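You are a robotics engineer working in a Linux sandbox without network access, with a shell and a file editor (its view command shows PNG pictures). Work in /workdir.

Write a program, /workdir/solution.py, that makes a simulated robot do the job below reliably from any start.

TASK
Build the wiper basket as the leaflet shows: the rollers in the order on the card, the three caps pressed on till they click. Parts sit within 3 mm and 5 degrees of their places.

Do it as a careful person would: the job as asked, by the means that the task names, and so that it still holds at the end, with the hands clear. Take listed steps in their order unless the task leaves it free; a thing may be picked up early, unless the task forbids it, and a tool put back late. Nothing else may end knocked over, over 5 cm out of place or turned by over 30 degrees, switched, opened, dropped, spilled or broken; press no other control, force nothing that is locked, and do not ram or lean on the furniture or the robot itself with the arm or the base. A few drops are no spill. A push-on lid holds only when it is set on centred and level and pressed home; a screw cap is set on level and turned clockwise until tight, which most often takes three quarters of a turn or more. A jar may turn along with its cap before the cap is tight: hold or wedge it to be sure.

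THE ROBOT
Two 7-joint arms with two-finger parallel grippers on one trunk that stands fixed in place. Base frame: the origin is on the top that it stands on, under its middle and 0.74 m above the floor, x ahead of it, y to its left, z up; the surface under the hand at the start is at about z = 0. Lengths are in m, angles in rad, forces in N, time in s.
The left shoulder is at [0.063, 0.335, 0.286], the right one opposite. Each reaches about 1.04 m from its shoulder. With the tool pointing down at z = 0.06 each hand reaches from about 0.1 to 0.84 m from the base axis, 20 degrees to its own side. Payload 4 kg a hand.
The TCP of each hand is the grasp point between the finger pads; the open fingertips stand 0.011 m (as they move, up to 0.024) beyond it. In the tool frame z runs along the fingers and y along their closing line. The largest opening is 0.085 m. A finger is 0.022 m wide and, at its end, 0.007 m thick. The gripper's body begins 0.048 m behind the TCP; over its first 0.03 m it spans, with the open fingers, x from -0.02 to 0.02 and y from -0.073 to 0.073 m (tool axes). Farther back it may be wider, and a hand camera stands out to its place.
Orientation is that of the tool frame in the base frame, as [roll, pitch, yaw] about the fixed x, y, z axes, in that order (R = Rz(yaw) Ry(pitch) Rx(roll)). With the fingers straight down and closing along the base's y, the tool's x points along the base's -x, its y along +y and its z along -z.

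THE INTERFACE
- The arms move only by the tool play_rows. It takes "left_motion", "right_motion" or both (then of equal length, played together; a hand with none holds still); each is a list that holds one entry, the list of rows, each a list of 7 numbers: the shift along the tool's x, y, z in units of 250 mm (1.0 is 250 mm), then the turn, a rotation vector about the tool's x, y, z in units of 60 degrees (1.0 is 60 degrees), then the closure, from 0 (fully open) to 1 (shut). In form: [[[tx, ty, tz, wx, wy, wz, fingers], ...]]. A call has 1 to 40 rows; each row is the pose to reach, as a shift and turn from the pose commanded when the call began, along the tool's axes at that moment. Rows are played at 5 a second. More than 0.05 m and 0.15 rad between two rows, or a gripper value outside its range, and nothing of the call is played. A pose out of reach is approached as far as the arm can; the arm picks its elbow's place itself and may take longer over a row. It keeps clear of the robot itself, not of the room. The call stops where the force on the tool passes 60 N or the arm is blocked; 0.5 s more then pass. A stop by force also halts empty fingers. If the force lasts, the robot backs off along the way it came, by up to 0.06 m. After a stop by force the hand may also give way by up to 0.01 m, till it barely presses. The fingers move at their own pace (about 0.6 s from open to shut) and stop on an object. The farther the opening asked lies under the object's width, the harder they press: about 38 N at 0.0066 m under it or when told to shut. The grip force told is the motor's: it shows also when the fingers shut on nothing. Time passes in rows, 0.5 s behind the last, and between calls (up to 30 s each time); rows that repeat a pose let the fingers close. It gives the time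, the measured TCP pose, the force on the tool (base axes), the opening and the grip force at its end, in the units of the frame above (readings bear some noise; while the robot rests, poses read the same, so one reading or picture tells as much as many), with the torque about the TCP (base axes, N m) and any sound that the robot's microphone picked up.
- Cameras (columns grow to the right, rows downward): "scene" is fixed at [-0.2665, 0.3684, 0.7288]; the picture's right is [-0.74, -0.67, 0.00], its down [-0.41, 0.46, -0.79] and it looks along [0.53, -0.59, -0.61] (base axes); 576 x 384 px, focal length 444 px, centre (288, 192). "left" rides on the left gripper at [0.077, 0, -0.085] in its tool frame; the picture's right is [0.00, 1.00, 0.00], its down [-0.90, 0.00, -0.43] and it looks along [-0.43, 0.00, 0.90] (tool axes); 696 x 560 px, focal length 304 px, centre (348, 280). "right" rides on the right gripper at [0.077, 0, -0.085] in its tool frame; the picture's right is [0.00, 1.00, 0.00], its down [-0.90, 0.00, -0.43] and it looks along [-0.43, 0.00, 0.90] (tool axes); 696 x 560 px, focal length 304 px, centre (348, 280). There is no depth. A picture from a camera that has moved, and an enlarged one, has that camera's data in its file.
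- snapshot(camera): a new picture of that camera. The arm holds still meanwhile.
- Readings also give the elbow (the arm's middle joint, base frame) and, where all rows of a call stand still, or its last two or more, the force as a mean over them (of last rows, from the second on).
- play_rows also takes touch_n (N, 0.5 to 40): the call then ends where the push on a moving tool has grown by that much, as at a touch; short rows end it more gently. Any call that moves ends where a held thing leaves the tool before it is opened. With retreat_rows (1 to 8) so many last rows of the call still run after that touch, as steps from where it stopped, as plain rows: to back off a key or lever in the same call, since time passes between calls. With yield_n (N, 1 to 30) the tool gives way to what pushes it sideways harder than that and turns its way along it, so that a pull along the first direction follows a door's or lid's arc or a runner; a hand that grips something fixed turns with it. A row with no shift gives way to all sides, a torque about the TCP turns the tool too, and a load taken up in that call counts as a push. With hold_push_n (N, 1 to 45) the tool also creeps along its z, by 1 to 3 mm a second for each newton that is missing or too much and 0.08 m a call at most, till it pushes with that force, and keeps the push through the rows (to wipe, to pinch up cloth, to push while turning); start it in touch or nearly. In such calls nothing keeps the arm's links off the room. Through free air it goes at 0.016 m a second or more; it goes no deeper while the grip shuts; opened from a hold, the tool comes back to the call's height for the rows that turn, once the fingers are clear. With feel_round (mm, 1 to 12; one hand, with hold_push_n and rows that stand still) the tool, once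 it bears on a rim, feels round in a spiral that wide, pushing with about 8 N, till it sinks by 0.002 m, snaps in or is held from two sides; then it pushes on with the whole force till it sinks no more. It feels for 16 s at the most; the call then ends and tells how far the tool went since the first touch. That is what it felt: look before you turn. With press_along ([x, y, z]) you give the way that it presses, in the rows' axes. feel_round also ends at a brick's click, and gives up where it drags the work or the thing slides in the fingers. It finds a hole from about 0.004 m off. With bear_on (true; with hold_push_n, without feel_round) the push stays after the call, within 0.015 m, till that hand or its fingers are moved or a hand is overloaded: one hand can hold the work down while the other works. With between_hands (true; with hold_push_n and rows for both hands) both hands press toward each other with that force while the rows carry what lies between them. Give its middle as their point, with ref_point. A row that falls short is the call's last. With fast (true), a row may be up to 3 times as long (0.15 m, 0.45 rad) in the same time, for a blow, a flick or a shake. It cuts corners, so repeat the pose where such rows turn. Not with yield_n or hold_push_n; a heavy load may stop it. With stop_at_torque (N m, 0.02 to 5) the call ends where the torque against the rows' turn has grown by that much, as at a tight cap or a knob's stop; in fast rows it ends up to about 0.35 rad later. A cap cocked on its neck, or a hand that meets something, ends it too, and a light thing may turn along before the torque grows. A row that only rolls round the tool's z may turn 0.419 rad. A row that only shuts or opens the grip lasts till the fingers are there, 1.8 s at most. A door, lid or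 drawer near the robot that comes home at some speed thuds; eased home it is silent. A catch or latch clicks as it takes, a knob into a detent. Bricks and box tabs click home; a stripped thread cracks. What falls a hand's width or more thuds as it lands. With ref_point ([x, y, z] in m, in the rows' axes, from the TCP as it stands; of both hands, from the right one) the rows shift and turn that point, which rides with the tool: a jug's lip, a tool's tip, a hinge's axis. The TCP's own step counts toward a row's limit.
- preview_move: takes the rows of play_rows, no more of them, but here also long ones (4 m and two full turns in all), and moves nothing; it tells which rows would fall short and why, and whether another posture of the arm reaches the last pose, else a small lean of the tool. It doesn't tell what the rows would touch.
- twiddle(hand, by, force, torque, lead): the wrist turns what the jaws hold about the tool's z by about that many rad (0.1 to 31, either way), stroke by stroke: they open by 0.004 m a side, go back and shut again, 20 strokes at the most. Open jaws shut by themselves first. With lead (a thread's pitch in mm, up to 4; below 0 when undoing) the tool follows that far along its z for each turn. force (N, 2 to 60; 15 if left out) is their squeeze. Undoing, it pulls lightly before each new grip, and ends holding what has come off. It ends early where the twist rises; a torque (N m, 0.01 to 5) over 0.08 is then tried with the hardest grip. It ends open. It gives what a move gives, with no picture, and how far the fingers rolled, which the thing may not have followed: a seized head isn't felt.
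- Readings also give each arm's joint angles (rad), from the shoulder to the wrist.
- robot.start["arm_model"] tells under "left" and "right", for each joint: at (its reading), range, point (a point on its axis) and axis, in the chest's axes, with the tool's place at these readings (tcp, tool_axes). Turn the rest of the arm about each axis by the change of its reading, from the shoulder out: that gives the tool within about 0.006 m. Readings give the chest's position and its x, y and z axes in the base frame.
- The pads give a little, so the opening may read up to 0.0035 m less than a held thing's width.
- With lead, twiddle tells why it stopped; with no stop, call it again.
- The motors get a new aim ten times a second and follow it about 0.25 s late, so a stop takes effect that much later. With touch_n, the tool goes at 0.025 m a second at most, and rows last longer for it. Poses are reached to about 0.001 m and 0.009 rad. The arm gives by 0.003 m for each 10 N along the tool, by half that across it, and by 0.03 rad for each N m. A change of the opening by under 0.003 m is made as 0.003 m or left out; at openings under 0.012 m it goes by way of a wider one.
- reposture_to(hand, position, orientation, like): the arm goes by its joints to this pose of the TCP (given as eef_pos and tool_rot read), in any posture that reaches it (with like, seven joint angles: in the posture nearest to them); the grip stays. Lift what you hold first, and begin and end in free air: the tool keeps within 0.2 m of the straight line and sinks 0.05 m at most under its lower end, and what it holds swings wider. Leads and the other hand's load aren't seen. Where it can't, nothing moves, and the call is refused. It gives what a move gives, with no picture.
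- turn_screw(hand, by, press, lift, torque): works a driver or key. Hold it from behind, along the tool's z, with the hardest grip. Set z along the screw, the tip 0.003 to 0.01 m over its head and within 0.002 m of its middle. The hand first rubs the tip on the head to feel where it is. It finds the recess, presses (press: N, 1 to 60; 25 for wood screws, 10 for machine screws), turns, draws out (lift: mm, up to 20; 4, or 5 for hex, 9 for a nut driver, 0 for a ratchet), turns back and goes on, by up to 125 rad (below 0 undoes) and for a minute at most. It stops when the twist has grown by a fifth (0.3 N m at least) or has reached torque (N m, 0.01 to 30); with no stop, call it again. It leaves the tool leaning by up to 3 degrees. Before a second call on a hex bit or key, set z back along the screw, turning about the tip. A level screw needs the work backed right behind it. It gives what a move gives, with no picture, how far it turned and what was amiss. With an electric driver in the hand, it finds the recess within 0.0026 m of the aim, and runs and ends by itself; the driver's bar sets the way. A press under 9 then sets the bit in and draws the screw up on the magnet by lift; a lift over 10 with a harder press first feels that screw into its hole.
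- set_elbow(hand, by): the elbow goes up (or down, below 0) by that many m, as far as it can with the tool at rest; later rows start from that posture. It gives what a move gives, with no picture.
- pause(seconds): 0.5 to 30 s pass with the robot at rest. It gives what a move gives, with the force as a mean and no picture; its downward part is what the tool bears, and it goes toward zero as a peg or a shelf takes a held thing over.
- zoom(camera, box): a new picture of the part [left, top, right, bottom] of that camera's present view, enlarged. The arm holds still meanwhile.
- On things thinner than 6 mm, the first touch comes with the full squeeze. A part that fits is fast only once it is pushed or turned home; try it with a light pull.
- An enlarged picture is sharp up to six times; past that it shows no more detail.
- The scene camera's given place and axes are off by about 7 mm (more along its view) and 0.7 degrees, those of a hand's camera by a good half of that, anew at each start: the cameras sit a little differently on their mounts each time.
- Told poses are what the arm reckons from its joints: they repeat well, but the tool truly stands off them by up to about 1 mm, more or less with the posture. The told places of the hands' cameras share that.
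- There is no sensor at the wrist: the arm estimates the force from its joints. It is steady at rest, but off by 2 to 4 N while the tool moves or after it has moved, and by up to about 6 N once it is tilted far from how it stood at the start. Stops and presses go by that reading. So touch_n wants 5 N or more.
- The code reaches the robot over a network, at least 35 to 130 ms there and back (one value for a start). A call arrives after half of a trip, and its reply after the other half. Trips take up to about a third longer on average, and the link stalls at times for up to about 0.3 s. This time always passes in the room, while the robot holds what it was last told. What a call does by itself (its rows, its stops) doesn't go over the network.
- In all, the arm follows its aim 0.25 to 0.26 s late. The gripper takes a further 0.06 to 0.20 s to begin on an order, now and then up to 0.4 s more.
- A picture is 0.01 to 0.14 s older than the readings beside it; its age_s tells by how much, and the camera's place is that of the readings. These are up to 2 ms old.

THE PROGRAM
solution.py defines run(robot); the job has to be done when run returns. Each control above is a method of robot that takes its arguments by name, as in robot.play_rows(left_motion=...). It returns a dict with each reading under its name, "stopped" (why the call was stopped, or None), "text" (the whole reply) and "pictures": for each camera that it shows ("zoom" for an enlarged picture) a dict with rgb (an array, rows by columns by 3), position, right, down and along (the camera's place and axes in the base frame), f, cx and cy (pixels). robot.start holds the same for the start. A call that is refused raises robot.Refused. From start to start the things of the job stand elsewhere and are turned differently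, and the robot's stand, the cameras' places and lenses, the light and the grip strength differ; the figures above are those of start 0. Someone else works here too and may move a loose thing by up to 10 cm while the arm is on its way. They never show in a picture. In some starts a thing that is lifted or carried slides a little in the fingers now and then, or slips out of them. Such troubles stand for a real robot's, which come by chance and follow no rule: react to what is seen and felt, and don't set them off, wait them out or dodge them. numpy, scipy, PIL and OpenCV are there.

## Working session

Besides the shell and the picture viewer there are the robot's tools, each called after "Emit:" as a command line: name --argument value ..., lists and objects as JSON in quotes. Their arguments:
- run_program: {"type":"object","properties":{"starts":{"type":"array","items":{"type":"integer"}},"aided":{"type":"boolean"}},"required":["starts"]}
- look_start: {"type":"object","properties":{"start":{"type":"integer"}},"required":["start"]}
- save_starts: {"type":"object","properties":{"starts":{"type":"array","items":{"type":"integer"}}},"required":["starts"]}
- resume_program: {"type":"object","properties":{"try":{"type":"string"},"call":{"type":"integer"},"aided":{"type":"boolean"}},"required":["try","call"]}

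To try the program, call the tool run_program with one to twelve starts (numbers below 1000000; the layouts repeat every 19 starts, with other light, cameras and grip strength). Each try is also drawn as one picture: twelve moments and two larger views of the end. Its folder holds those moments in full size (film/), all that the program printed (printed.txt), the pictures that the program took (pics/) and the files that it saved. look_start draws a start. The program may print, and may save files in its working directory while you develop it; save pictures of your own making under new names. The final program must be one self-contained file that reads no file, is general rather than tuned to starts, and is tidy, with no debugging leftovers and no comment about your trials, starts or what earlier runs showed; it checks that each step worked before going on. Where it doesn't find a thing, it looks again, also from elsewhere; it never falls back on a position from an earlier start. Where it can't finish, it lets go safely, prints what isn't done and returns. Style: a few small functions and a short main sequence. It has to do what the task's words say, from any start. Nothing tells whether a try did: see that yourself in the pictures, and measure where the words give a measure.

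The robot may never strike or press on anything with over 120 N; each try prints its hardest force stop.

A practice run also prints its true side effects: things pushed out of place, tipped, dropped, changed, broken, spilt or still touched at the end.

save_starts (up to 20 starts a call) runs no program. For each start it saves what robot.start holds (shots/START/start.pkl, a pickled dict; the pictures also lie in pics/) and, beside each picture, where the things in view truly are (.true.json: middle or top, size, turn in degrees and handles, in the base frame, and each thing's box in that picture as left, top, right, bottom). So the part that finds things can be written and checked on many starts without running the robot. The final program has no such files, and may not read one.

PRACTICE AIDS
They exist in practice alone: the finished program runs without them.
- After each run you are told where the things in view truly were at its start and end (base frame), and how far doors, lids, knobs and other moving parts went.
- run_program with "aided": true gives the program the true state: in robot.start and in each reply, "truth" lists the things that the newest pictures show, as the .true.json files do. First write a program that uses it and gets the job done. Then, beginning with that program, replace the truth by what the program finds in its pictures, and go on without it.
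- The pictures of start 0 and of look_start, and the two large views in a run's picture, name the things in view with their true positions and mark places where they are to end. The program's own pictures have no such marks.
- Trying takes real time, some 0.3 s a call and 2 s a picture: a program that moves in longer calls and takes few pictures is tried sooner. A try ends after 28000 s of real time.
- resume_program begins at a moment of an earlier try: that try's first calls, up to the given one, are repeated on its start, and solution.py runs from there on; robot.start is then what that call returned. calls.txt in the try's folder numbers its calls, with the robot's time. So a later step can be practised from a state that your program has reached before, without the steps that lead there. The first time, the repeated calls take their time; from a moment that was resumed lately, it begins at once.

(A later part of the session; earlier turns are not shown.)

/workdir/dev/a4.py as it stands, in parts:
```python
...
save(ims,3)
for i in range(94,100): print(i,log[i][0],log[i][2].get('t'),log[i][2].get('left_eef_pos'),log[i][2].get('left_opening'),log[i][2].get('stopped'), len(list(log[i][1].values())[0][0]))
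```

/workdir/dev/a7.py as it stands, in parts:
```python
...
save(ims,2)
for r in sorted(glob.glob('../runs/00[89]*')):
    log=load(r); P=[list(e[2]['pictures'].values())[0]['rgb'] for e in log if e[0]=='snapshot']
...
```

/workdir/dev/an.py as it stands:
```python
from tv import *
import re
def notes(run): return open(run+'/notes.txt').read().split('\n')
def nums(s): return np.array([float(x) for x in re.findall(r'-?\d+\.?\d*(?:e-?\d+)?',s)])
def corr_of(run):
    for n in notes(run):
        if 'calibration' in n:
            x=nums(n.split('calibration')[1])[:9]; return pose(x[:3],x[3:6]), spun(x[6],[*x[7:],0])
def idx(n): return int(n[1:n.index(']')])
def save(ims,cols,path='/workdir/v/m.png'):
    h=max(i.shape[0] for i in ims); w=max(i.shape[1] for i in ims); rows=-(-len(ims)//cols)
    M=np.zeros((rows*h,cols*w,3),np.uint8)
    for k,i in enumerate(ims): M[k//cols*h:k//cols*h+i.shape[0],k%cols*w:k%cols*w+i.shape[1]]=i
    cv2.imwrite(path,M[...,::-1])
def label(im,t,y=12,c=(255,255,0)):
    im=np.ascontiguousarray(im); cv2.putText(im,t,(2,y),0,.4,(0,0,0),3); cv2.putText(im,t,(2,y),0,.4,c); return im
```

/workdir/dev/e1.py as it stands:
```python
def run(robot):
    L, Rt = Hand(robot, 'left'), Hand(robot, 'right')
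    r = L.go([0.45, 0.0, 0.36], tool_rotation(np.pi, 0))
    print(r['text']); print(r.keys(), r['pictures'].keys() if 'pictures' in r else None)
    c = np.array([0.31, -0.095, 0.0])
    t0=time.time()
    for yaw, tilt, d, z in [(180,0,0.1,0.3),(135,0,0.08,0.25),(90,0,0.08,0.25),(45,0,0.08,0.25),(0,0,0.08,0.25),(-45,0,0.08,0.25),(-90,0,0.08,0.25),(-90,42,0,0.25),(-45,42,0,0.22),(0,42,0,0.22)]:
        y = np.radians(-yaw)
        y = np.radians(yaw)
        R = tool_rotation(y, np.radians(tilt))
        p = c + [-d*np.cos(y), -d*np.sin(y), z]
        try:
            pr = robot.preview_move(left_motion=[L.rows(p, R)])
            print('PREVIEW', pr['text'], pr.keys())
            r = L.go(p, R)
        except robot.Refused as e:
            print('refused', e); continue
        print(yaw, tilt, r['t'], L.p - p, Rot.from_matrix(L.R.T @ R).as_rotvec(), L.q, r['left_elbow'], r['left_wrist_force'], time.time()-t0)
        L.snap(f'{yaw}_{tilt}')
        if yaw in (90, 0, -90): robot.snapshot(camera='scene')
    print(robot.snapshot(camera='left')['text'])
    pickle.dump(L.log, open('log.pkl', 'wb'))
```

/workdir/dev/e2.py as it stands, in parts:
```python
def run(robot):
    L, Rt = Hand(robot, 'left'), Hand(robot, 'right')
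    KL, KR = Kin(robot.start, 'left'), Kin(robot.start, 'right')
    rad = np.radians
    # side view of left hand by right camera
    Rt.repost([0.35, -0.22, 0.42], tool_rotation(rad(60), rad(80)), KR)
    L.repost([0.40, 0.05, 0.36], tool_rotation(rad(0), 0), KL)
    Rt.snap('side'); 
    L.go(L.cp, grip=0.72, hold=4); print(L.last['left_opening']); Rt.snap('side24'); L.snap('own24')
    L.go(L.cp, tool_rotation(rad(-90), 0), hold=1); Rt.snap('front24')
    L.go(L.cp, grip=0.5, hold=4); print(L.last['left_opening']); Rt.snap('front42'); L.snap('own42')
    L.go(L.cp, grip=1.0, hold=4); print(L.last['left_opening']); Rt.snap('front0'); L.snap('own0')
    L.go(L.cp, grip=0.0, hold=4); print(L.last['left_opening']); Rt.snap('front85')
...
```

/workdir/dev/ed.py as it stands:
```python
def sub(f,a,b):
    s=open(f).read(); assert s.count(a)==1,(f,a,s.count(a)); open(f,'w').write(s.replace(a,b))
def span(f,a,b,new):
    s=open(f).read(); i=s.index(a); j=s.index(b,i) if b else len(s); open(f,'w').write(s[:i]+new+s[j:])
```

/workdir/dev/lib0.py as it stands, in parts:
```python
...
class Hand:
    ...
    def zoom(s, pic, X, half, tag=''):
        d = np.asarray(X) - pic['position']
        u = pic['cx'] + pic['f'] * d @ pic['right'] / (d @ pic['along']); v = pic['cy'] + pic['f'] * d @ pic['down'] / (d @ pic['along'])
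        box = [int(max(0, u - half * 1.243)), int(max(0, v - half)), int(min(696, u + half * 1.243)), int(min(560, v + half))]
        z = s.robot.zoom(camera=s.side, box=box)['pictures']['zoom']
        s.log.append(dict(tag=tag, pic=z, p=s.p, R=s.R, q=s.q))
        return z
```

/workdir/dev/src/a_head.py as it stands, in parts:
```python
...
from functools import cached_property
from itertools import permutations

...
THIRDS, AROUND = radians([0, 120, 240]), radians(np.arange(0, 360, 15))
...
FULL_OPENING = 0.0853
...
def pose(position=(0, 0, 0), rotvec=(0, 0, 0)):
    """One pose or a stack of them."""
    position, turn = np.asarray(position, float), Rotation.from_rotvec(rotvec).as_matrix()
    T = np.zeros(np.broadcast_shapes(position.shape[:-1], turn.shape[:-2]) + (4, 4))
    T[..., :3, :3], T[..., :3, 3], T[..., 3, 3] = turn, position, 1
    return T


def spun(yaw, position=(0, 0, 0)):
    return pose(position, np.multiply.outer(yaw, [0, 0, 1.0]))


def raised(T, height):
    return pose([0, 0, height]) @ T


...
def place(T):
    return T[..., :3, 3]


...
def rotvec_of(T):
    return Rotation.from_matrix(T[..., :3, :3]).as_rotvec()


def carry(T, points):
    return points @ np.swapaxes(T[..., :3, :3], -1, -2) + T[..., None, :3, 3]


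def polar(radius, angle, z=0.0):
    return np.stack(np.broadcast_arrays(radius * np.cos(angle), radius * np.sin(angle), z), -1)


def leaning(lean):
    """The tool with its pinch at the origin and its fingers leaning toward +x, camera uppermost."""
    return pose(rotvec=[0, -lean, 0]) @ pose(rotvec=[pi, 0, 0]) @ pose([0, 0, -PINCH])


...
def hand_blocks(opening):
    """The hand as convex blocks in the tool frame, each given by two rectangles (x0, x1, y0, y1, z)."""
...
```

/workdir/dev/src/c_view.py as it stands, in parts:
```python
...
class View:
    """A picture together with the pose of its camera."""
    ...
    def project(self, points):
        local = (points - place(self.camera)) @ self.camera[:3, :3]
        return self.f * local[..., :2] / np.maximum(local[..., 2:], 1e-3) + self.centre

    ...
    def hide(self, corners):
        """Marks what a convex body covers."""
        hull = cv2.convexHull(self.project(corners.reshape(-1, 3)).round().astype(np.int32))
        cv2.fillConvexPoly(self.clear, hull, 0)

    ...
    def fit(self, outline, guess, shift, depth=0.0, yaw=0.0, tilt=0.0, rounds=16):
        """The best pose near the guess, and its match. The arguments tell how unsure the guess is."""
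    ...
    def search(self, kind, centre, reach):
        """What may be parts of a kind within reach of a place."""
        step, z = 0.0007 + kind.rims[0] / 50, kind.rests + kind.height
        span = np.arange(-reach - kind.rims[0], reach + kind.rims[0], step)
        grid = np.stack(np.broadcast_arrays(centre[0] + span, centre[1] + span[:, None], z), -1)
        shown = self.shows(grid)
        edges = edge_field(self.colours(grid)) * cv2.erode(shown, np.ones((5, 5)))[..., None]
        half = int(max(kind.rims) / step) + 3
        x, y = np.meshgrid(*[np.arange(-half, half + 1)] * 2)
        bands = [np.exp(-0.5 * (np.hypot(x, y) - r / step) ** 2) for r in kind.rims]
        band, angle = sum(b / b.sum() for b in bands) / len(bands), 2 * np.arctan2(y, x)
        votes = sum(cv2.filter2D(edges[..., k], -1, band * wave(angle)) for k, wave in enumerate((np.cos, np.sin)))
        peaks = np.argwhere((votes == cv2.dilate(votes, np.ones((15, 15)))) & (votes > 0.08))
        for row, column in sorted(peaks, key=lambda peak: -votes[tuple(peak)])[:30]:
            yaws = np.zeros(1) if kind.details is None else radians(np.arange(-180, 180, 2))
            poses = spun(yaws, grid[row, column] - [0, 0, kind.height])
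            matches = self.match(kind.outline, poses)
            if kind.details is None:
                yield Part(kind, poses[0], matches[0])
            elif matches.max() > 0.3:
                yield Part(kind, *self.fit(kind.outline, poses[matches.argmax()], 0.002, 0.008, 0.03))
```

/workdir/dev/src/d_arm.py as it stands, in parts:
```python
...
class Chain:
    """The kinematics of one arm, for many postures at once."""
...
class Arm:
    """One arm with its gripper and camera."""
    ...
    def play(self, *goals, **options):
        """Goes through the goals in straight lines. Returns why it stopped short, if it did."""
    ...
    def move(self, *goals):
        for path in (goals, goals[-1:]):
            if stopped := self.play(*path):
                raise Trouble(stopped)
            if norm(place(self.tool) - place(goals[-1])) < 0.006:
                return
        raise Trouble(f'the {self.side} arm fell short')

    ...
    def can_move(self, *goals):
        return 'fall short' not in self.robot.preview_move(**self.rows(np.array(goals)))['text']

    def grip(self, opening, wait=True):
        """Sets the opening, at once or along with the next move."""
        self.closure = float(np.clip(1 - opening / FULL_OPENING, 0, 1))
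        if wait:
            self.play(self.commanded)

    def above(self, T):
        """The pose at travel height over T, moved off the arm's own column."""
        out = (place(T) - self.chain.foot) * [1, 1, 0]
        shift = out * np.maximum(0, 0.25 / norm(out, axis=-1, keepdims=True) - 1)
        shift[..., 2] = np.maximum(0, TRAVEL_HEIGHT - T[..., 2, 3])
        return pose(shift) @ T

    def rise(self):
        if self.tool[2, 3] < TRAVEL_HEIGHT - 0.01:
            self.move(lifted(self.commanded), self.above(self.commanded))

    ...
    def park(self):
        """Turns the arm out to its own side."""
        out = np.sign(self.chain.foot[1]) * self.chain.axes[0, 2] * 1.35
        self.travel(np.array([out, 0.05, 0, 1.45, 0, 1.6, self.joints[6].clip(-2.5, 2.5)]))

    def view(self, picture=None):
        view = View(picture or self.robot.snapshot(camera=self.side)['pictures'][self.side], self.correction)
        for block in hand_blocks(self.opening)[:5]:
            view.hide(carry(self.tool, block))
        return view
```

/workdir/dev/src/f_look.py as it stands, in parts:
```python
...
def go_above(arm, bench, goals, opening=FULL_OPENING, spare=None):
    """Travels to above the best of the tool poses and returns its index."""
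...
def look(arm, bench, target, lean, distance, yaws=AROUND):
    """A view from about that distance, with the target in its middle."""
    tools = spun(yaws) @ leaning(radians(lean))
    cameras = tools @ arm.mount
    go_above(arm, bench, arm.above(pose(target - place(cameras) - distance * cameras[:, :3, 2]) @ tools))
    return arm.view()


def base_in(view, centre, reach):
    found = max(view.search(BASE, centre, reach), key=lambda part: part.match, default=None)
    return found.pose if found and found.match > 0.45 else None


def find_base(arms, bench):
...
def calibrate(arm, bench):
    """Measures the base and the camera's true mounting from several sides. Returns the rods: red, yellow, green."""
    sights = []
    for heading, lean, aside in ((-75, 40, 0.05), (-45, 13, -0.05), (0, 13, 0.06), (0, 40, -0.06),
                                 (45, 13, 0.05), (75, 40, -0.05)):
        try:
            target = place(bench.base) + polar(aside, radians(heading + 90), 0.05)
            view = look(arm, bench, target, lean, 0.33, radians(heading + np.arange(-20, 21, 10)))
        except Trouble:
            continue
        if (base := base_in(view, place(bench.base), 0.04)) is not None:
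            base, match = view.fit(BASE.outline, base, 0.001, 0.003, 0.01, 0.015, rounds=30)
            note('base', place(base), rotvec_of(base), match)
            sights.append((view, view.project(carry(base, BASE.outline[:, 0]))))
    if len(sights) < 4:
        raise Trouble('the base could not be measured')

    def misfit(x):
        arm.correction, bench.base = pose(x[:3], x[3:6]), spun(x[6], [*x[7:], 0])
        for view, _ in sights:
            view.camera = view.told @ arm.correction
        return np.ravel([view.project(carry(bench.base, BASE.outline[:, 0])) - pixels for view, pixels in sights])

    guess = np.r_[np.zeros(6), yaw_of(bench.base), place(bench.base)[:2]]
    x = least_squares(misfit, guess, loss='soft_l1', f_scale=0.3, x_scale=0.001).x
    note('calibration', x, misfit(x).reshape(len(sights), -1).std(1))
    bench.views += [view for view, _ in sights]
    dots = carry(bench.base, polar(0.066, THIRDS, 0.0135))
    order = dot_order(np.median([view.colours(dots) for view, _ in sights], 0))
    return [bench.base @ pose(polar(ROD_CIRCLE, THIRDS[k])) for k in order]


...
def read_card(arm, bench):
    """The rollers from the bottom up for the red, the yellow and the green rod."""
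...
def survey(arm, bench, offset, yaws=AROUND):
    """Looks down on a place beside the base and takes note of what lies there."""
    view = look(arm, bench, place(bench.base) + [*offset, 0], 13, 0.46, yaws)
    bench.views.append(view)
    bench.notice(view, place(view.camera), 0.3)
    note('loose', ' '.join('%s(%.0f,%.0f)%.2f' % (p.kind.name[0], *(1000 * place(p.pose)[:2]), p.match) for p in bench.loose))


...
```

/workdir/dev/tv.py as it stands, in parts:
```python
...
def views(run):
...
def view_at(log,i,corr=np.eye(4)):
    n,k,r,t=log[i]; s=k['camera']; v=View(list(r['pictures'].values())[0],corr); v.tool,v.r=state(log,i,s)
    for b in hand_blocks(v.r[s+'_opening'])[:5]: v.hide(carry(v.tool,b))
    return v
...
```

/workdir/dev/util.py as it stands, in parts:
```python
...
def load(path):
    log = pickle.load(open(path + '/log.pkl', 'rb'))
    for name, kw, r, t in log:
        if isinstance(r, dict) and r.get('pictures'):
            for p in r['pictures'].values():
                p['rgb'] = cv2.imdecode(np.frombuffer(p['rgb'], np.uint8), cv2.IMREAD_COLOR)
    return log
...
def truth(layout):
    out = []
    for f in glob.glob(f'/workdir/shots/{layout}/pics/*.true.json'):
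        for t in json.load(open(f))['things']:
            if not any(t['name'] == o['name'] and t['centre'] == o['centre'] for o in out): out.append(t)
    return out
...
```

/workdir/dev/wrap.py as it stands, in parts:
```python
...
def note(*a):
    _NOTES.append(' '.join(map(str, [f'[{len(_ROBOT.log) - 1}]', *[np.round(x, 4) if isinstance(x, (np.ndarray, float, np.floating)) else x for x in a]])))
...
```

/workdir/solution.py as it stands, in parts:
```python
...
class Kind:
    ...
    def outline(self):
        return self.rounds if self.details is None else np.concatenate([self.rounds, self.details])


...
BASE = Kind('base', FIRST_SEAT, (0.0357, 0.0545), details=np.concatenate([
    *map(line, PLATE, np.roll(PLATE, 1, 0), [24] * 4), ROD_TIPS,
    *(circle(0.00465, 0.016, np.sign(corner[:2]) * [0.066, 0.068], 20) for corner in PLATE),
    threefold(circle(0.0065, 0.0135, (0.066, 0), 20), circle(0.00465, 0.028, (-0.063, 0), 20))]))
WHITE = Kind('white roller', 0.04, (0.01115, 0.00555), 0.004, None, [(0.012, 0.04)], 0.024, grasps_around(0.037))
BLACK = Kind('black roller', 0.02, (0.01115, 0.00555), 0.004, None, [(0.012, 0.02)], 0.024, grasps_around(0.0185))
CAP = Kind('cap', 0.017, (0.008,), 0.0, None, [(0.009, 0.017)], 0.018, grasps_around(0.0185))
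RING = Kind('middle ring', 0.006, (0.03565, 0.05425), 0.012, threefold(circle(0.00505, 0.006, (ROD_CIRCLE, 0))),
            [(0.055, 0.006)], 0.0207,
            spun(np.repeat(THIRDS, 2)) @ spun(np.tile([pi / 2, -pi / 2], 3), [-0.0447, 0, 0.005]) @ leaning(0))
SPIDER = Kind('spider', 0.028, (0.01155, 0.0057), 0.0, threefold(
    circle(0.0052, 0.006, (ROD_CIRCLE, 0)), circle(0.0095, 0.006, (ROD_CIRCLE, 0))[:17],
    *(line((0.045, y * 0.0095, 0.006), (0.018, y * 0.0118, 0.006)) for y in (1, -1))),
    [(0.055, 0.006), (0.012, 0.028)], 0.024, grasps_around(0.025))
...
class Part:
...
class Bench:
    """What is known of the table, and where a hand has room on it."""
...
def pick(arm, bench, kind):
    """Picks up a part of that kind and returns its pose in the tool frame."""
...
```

View /workdir/v/m.png

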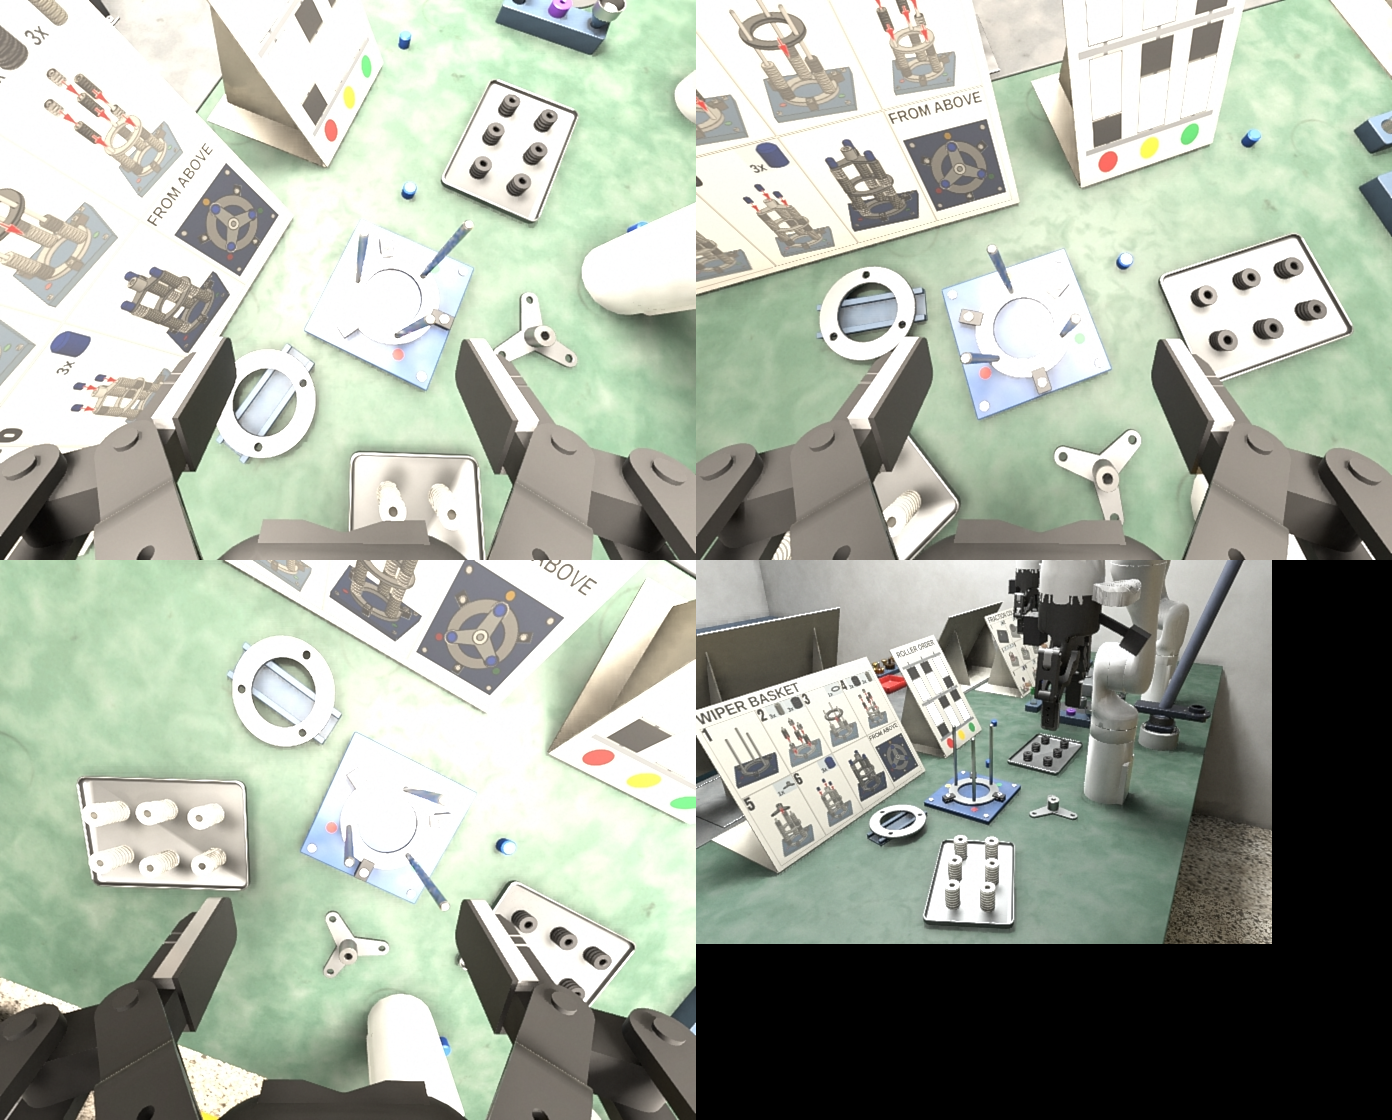

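```bash
cd /workdir/dev; cat > a8.py <<'EOF'
from an import *
for r in ('002','004','005'):
  try: log=load(f'../runs/{r}_start0')
  except Exception as e: print(r,e); continue
  for i,e in enumerate(log):
    if e[0]=='zoom':
        j=[k for k in (i-1,i-2,i+1) if k<len(log) and log[k][0]=='snapshot']
        z=list(e[2]['pictures'].values())[0]
        if j:
            p=list(log[j[0]][2]['pictures'].values())[0]; l,t,rr,b=map(int,e[1]['box'])
            print(r,i,e[1]['box'],z['rgb'].shape,z['rgb'].mean().round(),p['rgb'][t:b,l:rr].mean().round(),p['rgb'].mean().round(),round(e[3],1))
        else: print(r,i,e[1]['box'],z['rgb'].shape,z['rgb'].mean().round())
EOF
python a8.py; python - <<'EOF'
import glob,cv2,numpy as np
for side in ('left','right'):
    print(side,[int(cv2.imread(f).mean()) for f in sorted(glob.glob(f'/workdir/runs/00[689]*/pics/000_{side}.png'))+sorted(glob.glob(f'/workdir/shots/*/pics/000_{side}.png'))])
EOF
```

```text
002 [Errno 2] No such file or directory: '../runs/002_start0/log.pkl'
004 too many values to unpack (expected 4)
005 too many values to unpack (expected 4)
left [139, 140, 106, 126, 118, 125, 129, 151, 122, 128, 123, 129, 116, 124, 109, 141, 124, 108, 143, 127, 120, 121, 134, 132, 136, 135, 126, 128, 109, 99, 142, 117, 180, 133, 116, 134, 115, 117, 119, 114, 121, 136, 127, 128, 95, 114, 132, 125, 122, 127, 118, 114, 128]
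right [135, 140, 133, 126, 134, 128, 123, 131, 126, 137, 121, 126, 127, 115, 135, 123, 132, 146, 131, 120, 129, 127, 124, 136, 111, 120, 130, 119, 130, 133, 133, 129, 143, 123, 139, 142, 116, 113, 116, 122, 132, 124, 127, 114, 110, 132, 129, 129, 137, 134, 131, 143, 124]
```

```bash
cd /workdir/dev; cat > a8.py <<'EOF'
from an import *
import os
for r in ('002','004','005'):
    fs=sorted(glob.glob(f'../runs/{r}_start0/pics/*.png')); print(r,[os.path.basename(f)[:-4] for f in fs if 'zoom' in f])
    for k,f in enumerate(fs):
        if 'zoom' in f:
            z=pic(f[:-4])
            for g in fs[max(0,k-2):k+2]:
                if 'zoom' in g: continue
                p=pic(g[:-4])
                if np.allclose(p['position'],z['position'],atol=2e-3):
                    s=z['f']/p['f']; l=p['cx']-z['cx']/s; t=p['cy']-z['cy']/s; h,w=z['rgb'].shape[:2]
                    c=p['rgb'][int(t):int(t+h/s),int(l):int(l+w/s)]
                    print('  ',os.path.basename(f),round(s,1),z['rgb'].shape,'zoom',z['rgb'].mean().round(),'crop',c.mean().round(),'whole',p['rgb'].mean().round()); break
EOF
python a8.py
```

```text
002 ['001_zoom', '002_zoom', '003_zoom', '004_zoom', '005_zoom', '006_zoom', '007_zoom', '008_zoom', '009_zoom']
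004 ['026_zoom', '030_zoom', '034_zoom', '037_zoom', '041_zoom', '056_zoom', '062_zoom', '068_zoom', '073_zoom']
   026_zoom.png 1.9 (560, 696, 3) zoom 114.0 crop 141.0 whole 141.0
   030_zoom.png 1.9 (560, 696, 3) zoom 119.0 crop 137.0 whole 138.0
   034_zoom.png 1.9 (560, 696, 3) zoom 120.0 crop 139.0 whole 129.0
   037_zoom.png 1.9 (560, 696, 3) zoom 105.0 crop 119.0 whole 111.0
   041_zoom.png 1.9 (560, 696, 3) zoom 119.0 crop 143.0 whole 148.0
   056_zoom.png 5.9 (560, 696, 3) zoom 150.0 crop 187.0 whole 123.0
   062_zoom.png 2.5 (560, 696, 3) zoom 109.0 crop 151.0 whole 141.0
   068_zoom.png 3.1 (560, 696, 3) zoom 118.0 crop 161.0 whole 147.0
   073_zoom.png 5.9 (560, 696, 3) zoom 146.0 crop 112.0 whole 114.0
005 ['013_zoom', '035_zoom', '057_zoom']
   013_zoom.png 4.7 (560, 696, 3) zoom 112.0 crop 146.0 whole 114.0
   035_zoom.png 4.7 (560, 696, 3) zoom 125.0 crop 159.0 whole 121.0
   057_zoom.png 4.7 (560, 696, 3) zoom 105.0 crop 136.0 whole 119.0
```

```bash
cd /workdir/dev; cat > a9.py <<'EOF'
from an import *
log=load('../runs/009_start63')
for i in range(311,320):
    n,k,r,t=log[i]
    print(i,n,r.get('left_eef_pos'),r.get('left_tool_rot'),r.get('left_joint angles'),r.get('left_wrist_force'),r['text'][:200] if n=='preview_move' else [l for l in r['text'].split('\n') if not l.startswith(('left_','right','chest','t:','left j','stops'))])
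c=Chain(log[0][2],'left'); print(c.low,c.high)
from collections import Counter
C=Counter()
for r in glob.glob('../runs/00[89]*'):
    for e in pickle.load(open(r+'/log.pkl','rb')):
        if e[0]=='preview_move': C[re.sub(r'[-\d.]+','#',e[2]['text'])[:260]]+=1
for k,v in C.most_common(6): print(v,k)
EOF
python a9.py; grep -h " plan " ../runs/009*/notes.txt | awk '{print $3}' | sort -n | awk '{a[NR]=$1} END{print a[int(NR*.5)],a[int(NR*.9)],a[int(NR*.97)],a[NR]}'
```

```text
311 play_rows [0.4642, 0.2454, 0.2607] [-3.14, -0.695, -2.883] [-0.304, 0.934, -0.895, 1.056, 0.22, 1.946, 2.372] [-0.9, -0.5, 0.4] ['head pan, tilt: [0.541, 1.014]']
312 reposture_to [0.4648, 0.2446, 0.2604] [-3.14, -0.696, -2.881] [-0.08, 0.801, -0.298, 1.066, -0.082, 1.932, 2.676] [-1.6, -0.2, 1.1] ['head pan, tilt: [0.541, 1.014]']
313 preview_move None None None None every row is in reach
314 snapshot None None None None ['taken']
315 play_rows [0.4633, 0.2445, 0.0978] [-3.142, -0.7, -2.883] [-0.077, 0.991, -0.271, 1.243, -0.033, 1.58, 2.744] [0.2, 0.9, 0.6] ['head pan, tilt: [0.541, 1.014]']
316 snapshot None None None None ['taken']
317 play_rows [0.4697, 0.2444, 0.0637] [-3.136, -0.679, -2.885] [-0.077, 1.042, -0.271, 1.246, -0.017, 1.508, 2.751] [-1.7, 0.2, 0.5] ['the left forearm leant on something, up to 25 N', 'head pan, tilt: [0.541, 1.014]']
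318 play_rows [0.4699, 0.2423, 0.0631] [-3.131, -0.676, -2.88] [-0.08, 1.04, -0.274, 1.251, -0.021, 1.499, 2.747] [-3.2, 1.9, 1.3] ['the left forearm leant on something, up to 40 N', 'head pan, tilt: [0.541, 1.014]', 'hardest press of base, trunk or arm so far: 40 N']
319 play_rows [0.4675, 0.2441, 0.2479] [3.136, -0.717, -2.87] [-0.086, 0.836, -0.309, 1.058, -0.079, 1.927, 2.665] [-1.1, 0.1, 0.1] ['the left forearm leant on something, up to 38 N', 'head pan, tilt: [0.541, 1.014]', 'hardest press of base, trunk or arm so far: 40 N']
[-3.054 -2.199 -3.054  0.035 -3.054 -2.042 -3.054] [3.054 2.199 3.054 2.531 3.054 2.042 3.054]
749 every row is in reach
1 right hand would fall short: row #, # (row #: the arm would meet the other arm; short by # m and # rad; another posture of the arm reaches the last pose)
2.5642 13.1135 20.087 43.9311
```

View /workdir/runs/009_start63/pics/316_left.png

```text
The path /workdir/runs/009_start63/pics/316_left.png does not exist. Please provide a valid path.
```

```bash
cd /workdir/dev; cat > a10.py <<'EOF'
from an import *
import sys
from collections import Counter,defaultdict
C=defaultdict(list)
for r in sorted(glob.glob(sys.argv[1])):
    for i,e in enumerate(pickle.load(open(r+'/log.pkl','rb'))):
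        if isinstance(e[2],dict) and e[0]!='start':
            for l in e[2]['text'].split('\n'):
                if not l.startswith(('left_','right_','chest','t:','left j','right j','stops','head pan','every row','taken')): C[re.sub(r'[-\d.]+','#',l).replace('left hand','H').replace('right hand','H')[:150]].append(r.split('start')[1]+':'+str(i))
for k,v in C.items(): print(len(v),k,v[:3] if len(v)>12 else v, sorted({x.split(':')[0] for x in v}) if 'leant' in k else '')
EOF
python a10.py '../runs/00[89]*'; ls ../runs/009_start63/pics | tail -22 | tr '\n' ' '; cat ../shots/6/pics/000_scene.true.json | python -c "
import json,sys
for t in json.load(sys.stdin)['things']:
    if 'roller' not in t['name'] or 'tray' in t['name'] or 'card' in t['name']: print({k:v for k,v in t.items() if k!='box'})"
```

```text
327 stopped in row # (H): the force on the tool changed by as much as was asked; the commanded pose now lies on the row's line, as far along as the tool g ['38:64', '38:84', '38:104'] 
2 H out of reach, approached as far as the arm can: row # (row #: the arm would meet the other arm; short by # m and # rad) ['39:190', '39:191'] 
1 stopped in row # (H): the arm was blocked (arm near the other arm); the commanded pose is now the measured one ['39:190'] 
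1 H would fall short: row #, # (row #: the arm would meet the other arm; short by # m and # rad; another posture of the arm reaches the last pose) ['39:192'] 
10 the right tool went since the first touch: [#, #, #] ['39:332', '39:358', '41:332', '50:223', '50:333', '50:362', '50:391', '56:337', '56:368', '61:390'] 
19 stopped in row # (H): it sank and bears again, or is held from two sides; the commanded pose is now the measured one ['39:332', '39:358', '41:332'] 
29 heard: snap ['39:333', '39:368', '41:342'] 
9 the left tool went since the first touch: [#, #, #] ['44:289', '52:324', '52:352', '52:380', '54:369', '55:330', '55:357', '55:386', '68:352'] 
3 heard: thud ['49:97', '51:41', '54:203'] 
3 stopped in row # (H): the held thing left the tool; the commanded pose is now the measured one ['49:97', '51:41', '54:203'] 
18 the left forearm leant on something, up to # N ['63:317', '63:318', '63:319'] ['63']
33 hardest press of base, trunk or arm so far: # N ['63:318', '63:319', '63:320'] 
359_left.json 359_left.png 366_left.json 366_left.png 368_left.json 368_left.png 375_left.json 375_left.png 378_left.json 378_left.png 385_left.json 385_left.png 387_left.json 387_left.png 394_left.json 394_left.png 396_left.json 396_left.png 403_left.json 403_left.png 405_left.json 405_left.png {'name': 'middle ring', 'centre': [0.417, 0.43, 0.015], 'size': [0.11, 0.11, 0.006], 'yaw': -104.0, 'tilt': 0, 'foot_top_z': [0.012, 0.018]}
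{'name': 'drive spider', 'centre': [0.369, -0.006, 0.014], 'size': [0.098, 0.088, 0.028], 'yaw': -77.0, 'tilt': 0, 'foot_top_z': [0.0, 0.028]}
{'name': 'blue retaining cap', 'centre': [0.455, 0.244, 0.009], 'size': [0.018, 0.018, 0.017], 'yaw': -109.0, 'tilt': 0, 'foot_top_z': [0.0, 0.017]}
{'name': 'blue retaining cap', 'centre': [0.275, -0.191, 0.009], 'size': [0.018, 0.018, 0.017], 'yaw': -143.0, 'tilt': 0, 'foot_top_z': [0.0, 0.017]}
```

```bash
cd /workdir/dev; cat > a11.py <<'EOF'
from an import *
log=load('../runs/009_start63')
ims=[view_at(log,i).rgb.astype(np.uint8) for i in (314,316)]
ims.append(log[0][2]['pictures']['scene']['rgb'])
import os
fs=sorted(glob.glob('../runs/009_start63/film/*')); print([os.path.basename(f) for f in fs])
ims.append(cv2.imread(fs[-4])[...,::-1][:560,:696])
save(ims,2)
for L in range(19):
    print(L,[(t['name'][:12],t['centre'],t['size'],t['yaw']) for t in truth(L) if t['name'] in('leaflet',) or 'card' in t['name']])
EOF
python a11.py
```

```text
['00_0s.png', '01_26s.png', '02_55s.png', '03_86s.png', '04_117s.png', '05_149s.png', '06_188s.png', '07_240s.png', '08_299s.png', '09_392s.png', '10_482s.png', '11_566s.png']
0 []
1 []
2 []
3 []
4 []
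5 []
6 []
7 []
8 []
9 []
10 []
11 []
12 []
13 [('leaflet', [0.624, 0.052, 0.133], [0.42, 0.193, 0.265], -90.0)]
14 []
15 []
16 []
17 []
18 []
```

View /workdir/v/m.png

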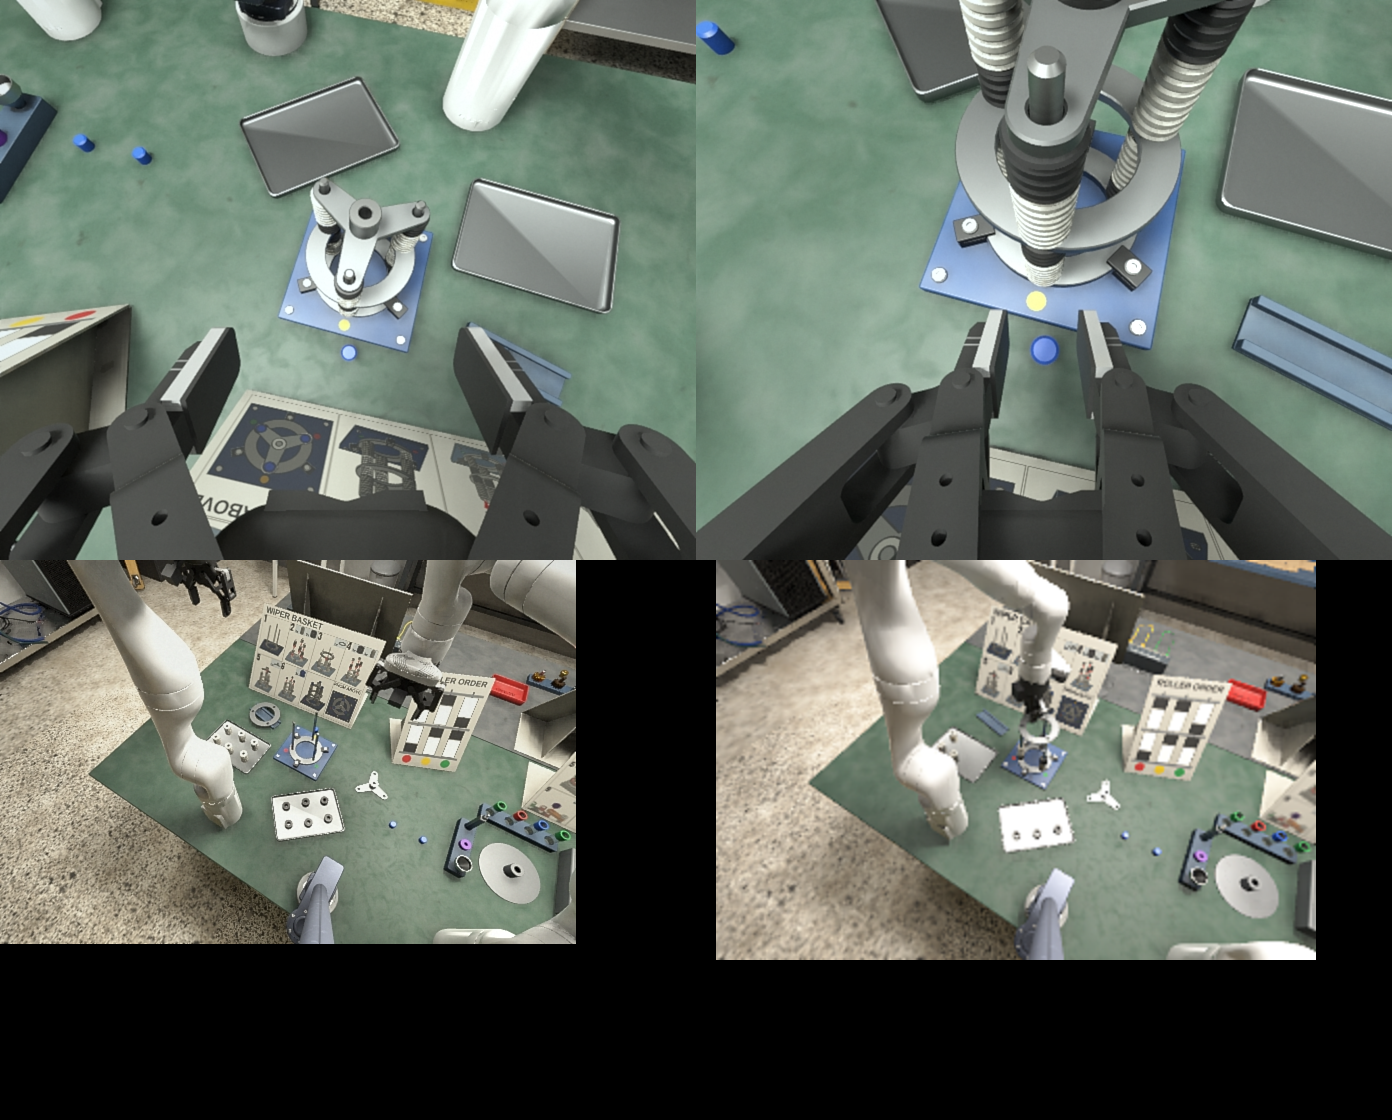

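```bash
cd /workdir/dev; python - <<'EOF'
from ed import *
span('src/c_view.py',"            yaws = np.zeros(1) if",None,'''            T = pose(grid[row, column] - [0, 0, kind.height])
            if kind.details is None:
                yield Part(kind, T, self.match(kind.outline, T))
                continue
            depths = np.outer([-0.025, 0, 0.025], grid[row, column] - place(self.camera))
            poses = (pose(depths)[:, None] @ T @ spun(radians(np.arange(-180, 180, 2)))).reshape(-1, 4, 4)
            matches = self.match(kind.outline, poses)
            if matches.max() > 0.25:
                yield Part(kind, *self.fit(kind.outline, poses[matches.argmax()], 0.002, 0.005, 0.03))
''')
span('src/d_arm.py',"    def view(self, picture",None,'''    def view(self, picture=None):
        view = View(picture or self.robot.snapshot(camera=self.side)['pictures'][self.side], self.correction)
        for block in hand_blocks(self.opening)[:5]:
            view.hide(carry(self.tool, block))
        return view

    def close_up(self, target, radius):
        """A view of the target's surroundings alone: it is finer than a whole picture, and exposed for them."""
        whole = self.view()
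        size = np.array(whole.clear.shape[::-1])
        share = np.clip(2 * radius * whole.f / norm(target - place(whole.camera)) / size[1], 1 / 6, 1)
        corner = np.clip(whole.project(target) - share * size / 2, 0, (1 - share) * size)
        box = np.r_[corner, corner + share * size].round().tolist()
        picture = self.robot.zoom(camera=self.side, box=box)['pictures']['zoom']
        step = max(1, round(picture['f'] / whole.f / 1.5))
        rgb = cv2.resize(picture['rgb'], None, fx=1 / step, fy=1 / step, interpolation=cv2.INTER_AREA)
        return self.view({**picture, 'rgb': rgb, **{key: picture[key] / step for key in ('f', 'cx', 'cy')}})
''')
sub('src/f_look.py',"found.match > 0.45 else None","found.match > 0.38 else None")
span('src/f_look.py',"    sights = []\n","    if len(sights) < 4",'''    sights, sides = [], ((-75, 40, 1), (-45, 13, -1), (0, 13, 1), (0, 40, -1), (45, 13, 1), (75, 40, -1))
    for aside, (heading, lean, side) in product((0.055, -0.13, 0.16), sides):
        with suppress(Trouble):
            target = place(bench.base) + polar(aside * side, radians(heading + 90), 0.05)
            bench.views.append(look(arm, bench, target, lean, 0.33, radians(heading + np.arange(-20, 21, 10))))
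            view = arm.close_up(place(bench.base) + [0, 0, 0.05], 0.14)
            if (base := base_in(view, place(bench.base), 0.04)) is not None:
                base, match = view.fit(BASE.outline, base, 0.001, 0.003, 0.01, 0.015, rounds=30)
                note('base', place(base), rotvec_of(base), match)
                sights.append((view, view.project(carry(base, BASE.outline[:, 0]))))
        if len(sights) == 6:
            break
''')
sub('src/f_look.py',"        for view, _ in sights:\n            view.camera","        for view in bench.views + [view for view, _ in sights]:\n            view.camera")
sub('src/f_look.py',"    bench.views += [view for view, _ in sights]\n","")
sub('src/a_head.py',"import permutations","import permutations, product")
EOF
cat > drop.py <<'EOF'

def run(robot):
    arms, bench = [Arm(robot, side) for side in ('left', 'right')], Bench()
    bench.base = find_base(arms, bench)
    arm, idle = sorted(arms, key=lambda arm: norm(arm.chain.foot - place(bench.base)))
    idle.park()
    rods = calibrate(arm, bench)
    for aside in (0.27, 0, -0.3):
        survey(arm, bench, (-0.08, aside), radians(np.arange(-30, 31, 15)))
    order = read_card(arm, bench)
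    rng = np.random.default_rng(int(1e4 * abs(arm.correction[0, 3])))
    for n, kind in enumerate([WHITE, BLACK, CAP, WHITE, BLACK, CAP, RING, SPIDER, CAP]):
        try:
            hold = pick(arm, bench, kind)
            note('zoomheld'); arm.close_up(place(arm.tool @ hold), 0.04)
            if n < 3 or n == 6:
                arm.move(raised(arm.commanded, rng.uniform(0.08, 0.17)))
            else:
                arm.rise()
                shift = (place(bench.base) - place(arm.tool)) * [1, 1, 0]
                arm.move(pose(shift * max(0, 1 - 0.14 / norm(shift)) * rng.uniform(0.3, 1)) @ arm.commanded)
            spot = place(arm.tool @ hold) * [1, 1, 0]
            arm.closure = 0.0
            arm.play(pose(rng.normal(size=3) * [0.02, 0.02, 0]) @ raised(arm.commanded, 0.02))
            note('dropped', kind.name, spot)
            arm.rise()
            robot.pause(seconds=2)
            look(arm, bench, spot, 13, 0.4)
            note('after'); arm.close_up(spot, 0.12)
        except Trouble as t:
            note('TROUBLE', t); arm.grip(FULL_OPENING); arm.rise()
    things = {}
    for aside in (0.27, 0, -0.3):
        look(arm, bench, place(bench.base) + [-0.08, aside, 0], 13, 0.46, radians(np.arange(-30, 31, 15)))
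        note('final')
        for t in robot.log[-1][2].get('truth') or []:
            things[tuple(t['centre']) if 'centre' in t else t['name']] = t
    for t in things.values():
        if t.get('tilt', 0) > 10 and ('roller' in t['name'] or 'cap' in t['name']):
            with suppress(Trouble):
                go_above(arm, bench, arm.above(spun(AROUND, t['centre']) @ leaning(radians(45))))
                arm.close_up(np.array(t['centre']), 0.05)
                note('hover', t['name'], t['centre'], t['yaw'], t['tilt'])
EOF
cat src/*.py drop.py wrap.py > ../solution.py; sed -n 1,12p ../shots/6/pics/000_scene.true.json | cut -c1-200; python - <<'EOF'
import pickle
for r in ('004','005'):
    log=pickle.load(open(f'/workdir/runs/{r}_start0/log.pkl','rb'))
    for e in log:
        if isinstance(e[2],dict) and 'truth' in e[2] and e[0]=='snapshot': print(type(e[2]['truth']),str(e[2]['truth'])[:400]); break
EOF
```

```text
{"time_s": 0.0, "things": [{"name": "short black roller", "centre": [0.117, 0.151, 0.014], "size": [0.024, 0.023, 0.02], "yaw": -50.0, "tilt": 0, "foot_top_z": [0.004, 0.024], "box": [321, 247, 328, 2Traceback (most recent call last):
  File "<stdin>", line 5, in <module>
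KeyError: 2
```

```bash
cd /workdir/runs; grep -n "truth" 00[2-5]*/solution.py | head -8 | cut -c1-200; python - <<'EOF'
import pickle
log=pickle.load(open('/workdir/runs/005_start0/log.pkl','rb')); print(type(log),type(log[0]), list(log[0])[:5] if isinstance(log[0],dict) else '')
def walk(x,d=0):
    if isinstance(x,dict):
        if 'truth' in x: print(type(x['truth']),str(x['truth'])[:300]); return True
        return any(walk(v) for v in x.values())
    if isinstance(x,(list,tuple)): return any(walk(v) for v in x)
walk(log[3:])
EOF
```

```text
002_start0/solution.py:2:    print(robot.start.get('truth'))
002_start0/solution.py:10:    print(r.keys()); print(r.get('truth'))
<class 'list'> <class 'dict'> ['tag', 'pic', 'p', 'R', 'q']
```

```bash
cd /workdir/runs; cut -c1-500 002_start0/printed.txt | head -4
```

```text
[{'name': 'short black roller', 'centre': [0.177, -0.286, 0.014], 'size': [0.024, 0.023, 0.02], 'yaw': -90.0, 'tilt': 0, 'foot_top_z': [0.004, 0.024]}, {'name': 'long white roller', 'centre': [0.236, 0.189, 0.024], 'size': [0.024, 0.023, 0.04], 'yaw': -121.0, 'tilt': 0, 'foot_top_z': [0.004, 0.044]}, {'name': 'long white roller', 'centre': [0.203, 0.143, 0.024], 'size': [0.024, 0.023, 0.04], 'yaw': -121.0, 'tilt': 0, 'foot_top_z': [0.004, 0.044]}, {'name': 'short black roller', 'centre': [0.173,
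3.16 times; it has an f, cx and cy of its own (560, 696, 3) 960.8 25.3 548.9
3.16 times; it has an f, cx and cy of its own (560, 696, 3) 960.8 689.7 548.9
2.25 times; it has an f, cx and cy of its own (560, 696, 3) 681.9 40.4 229.5
```

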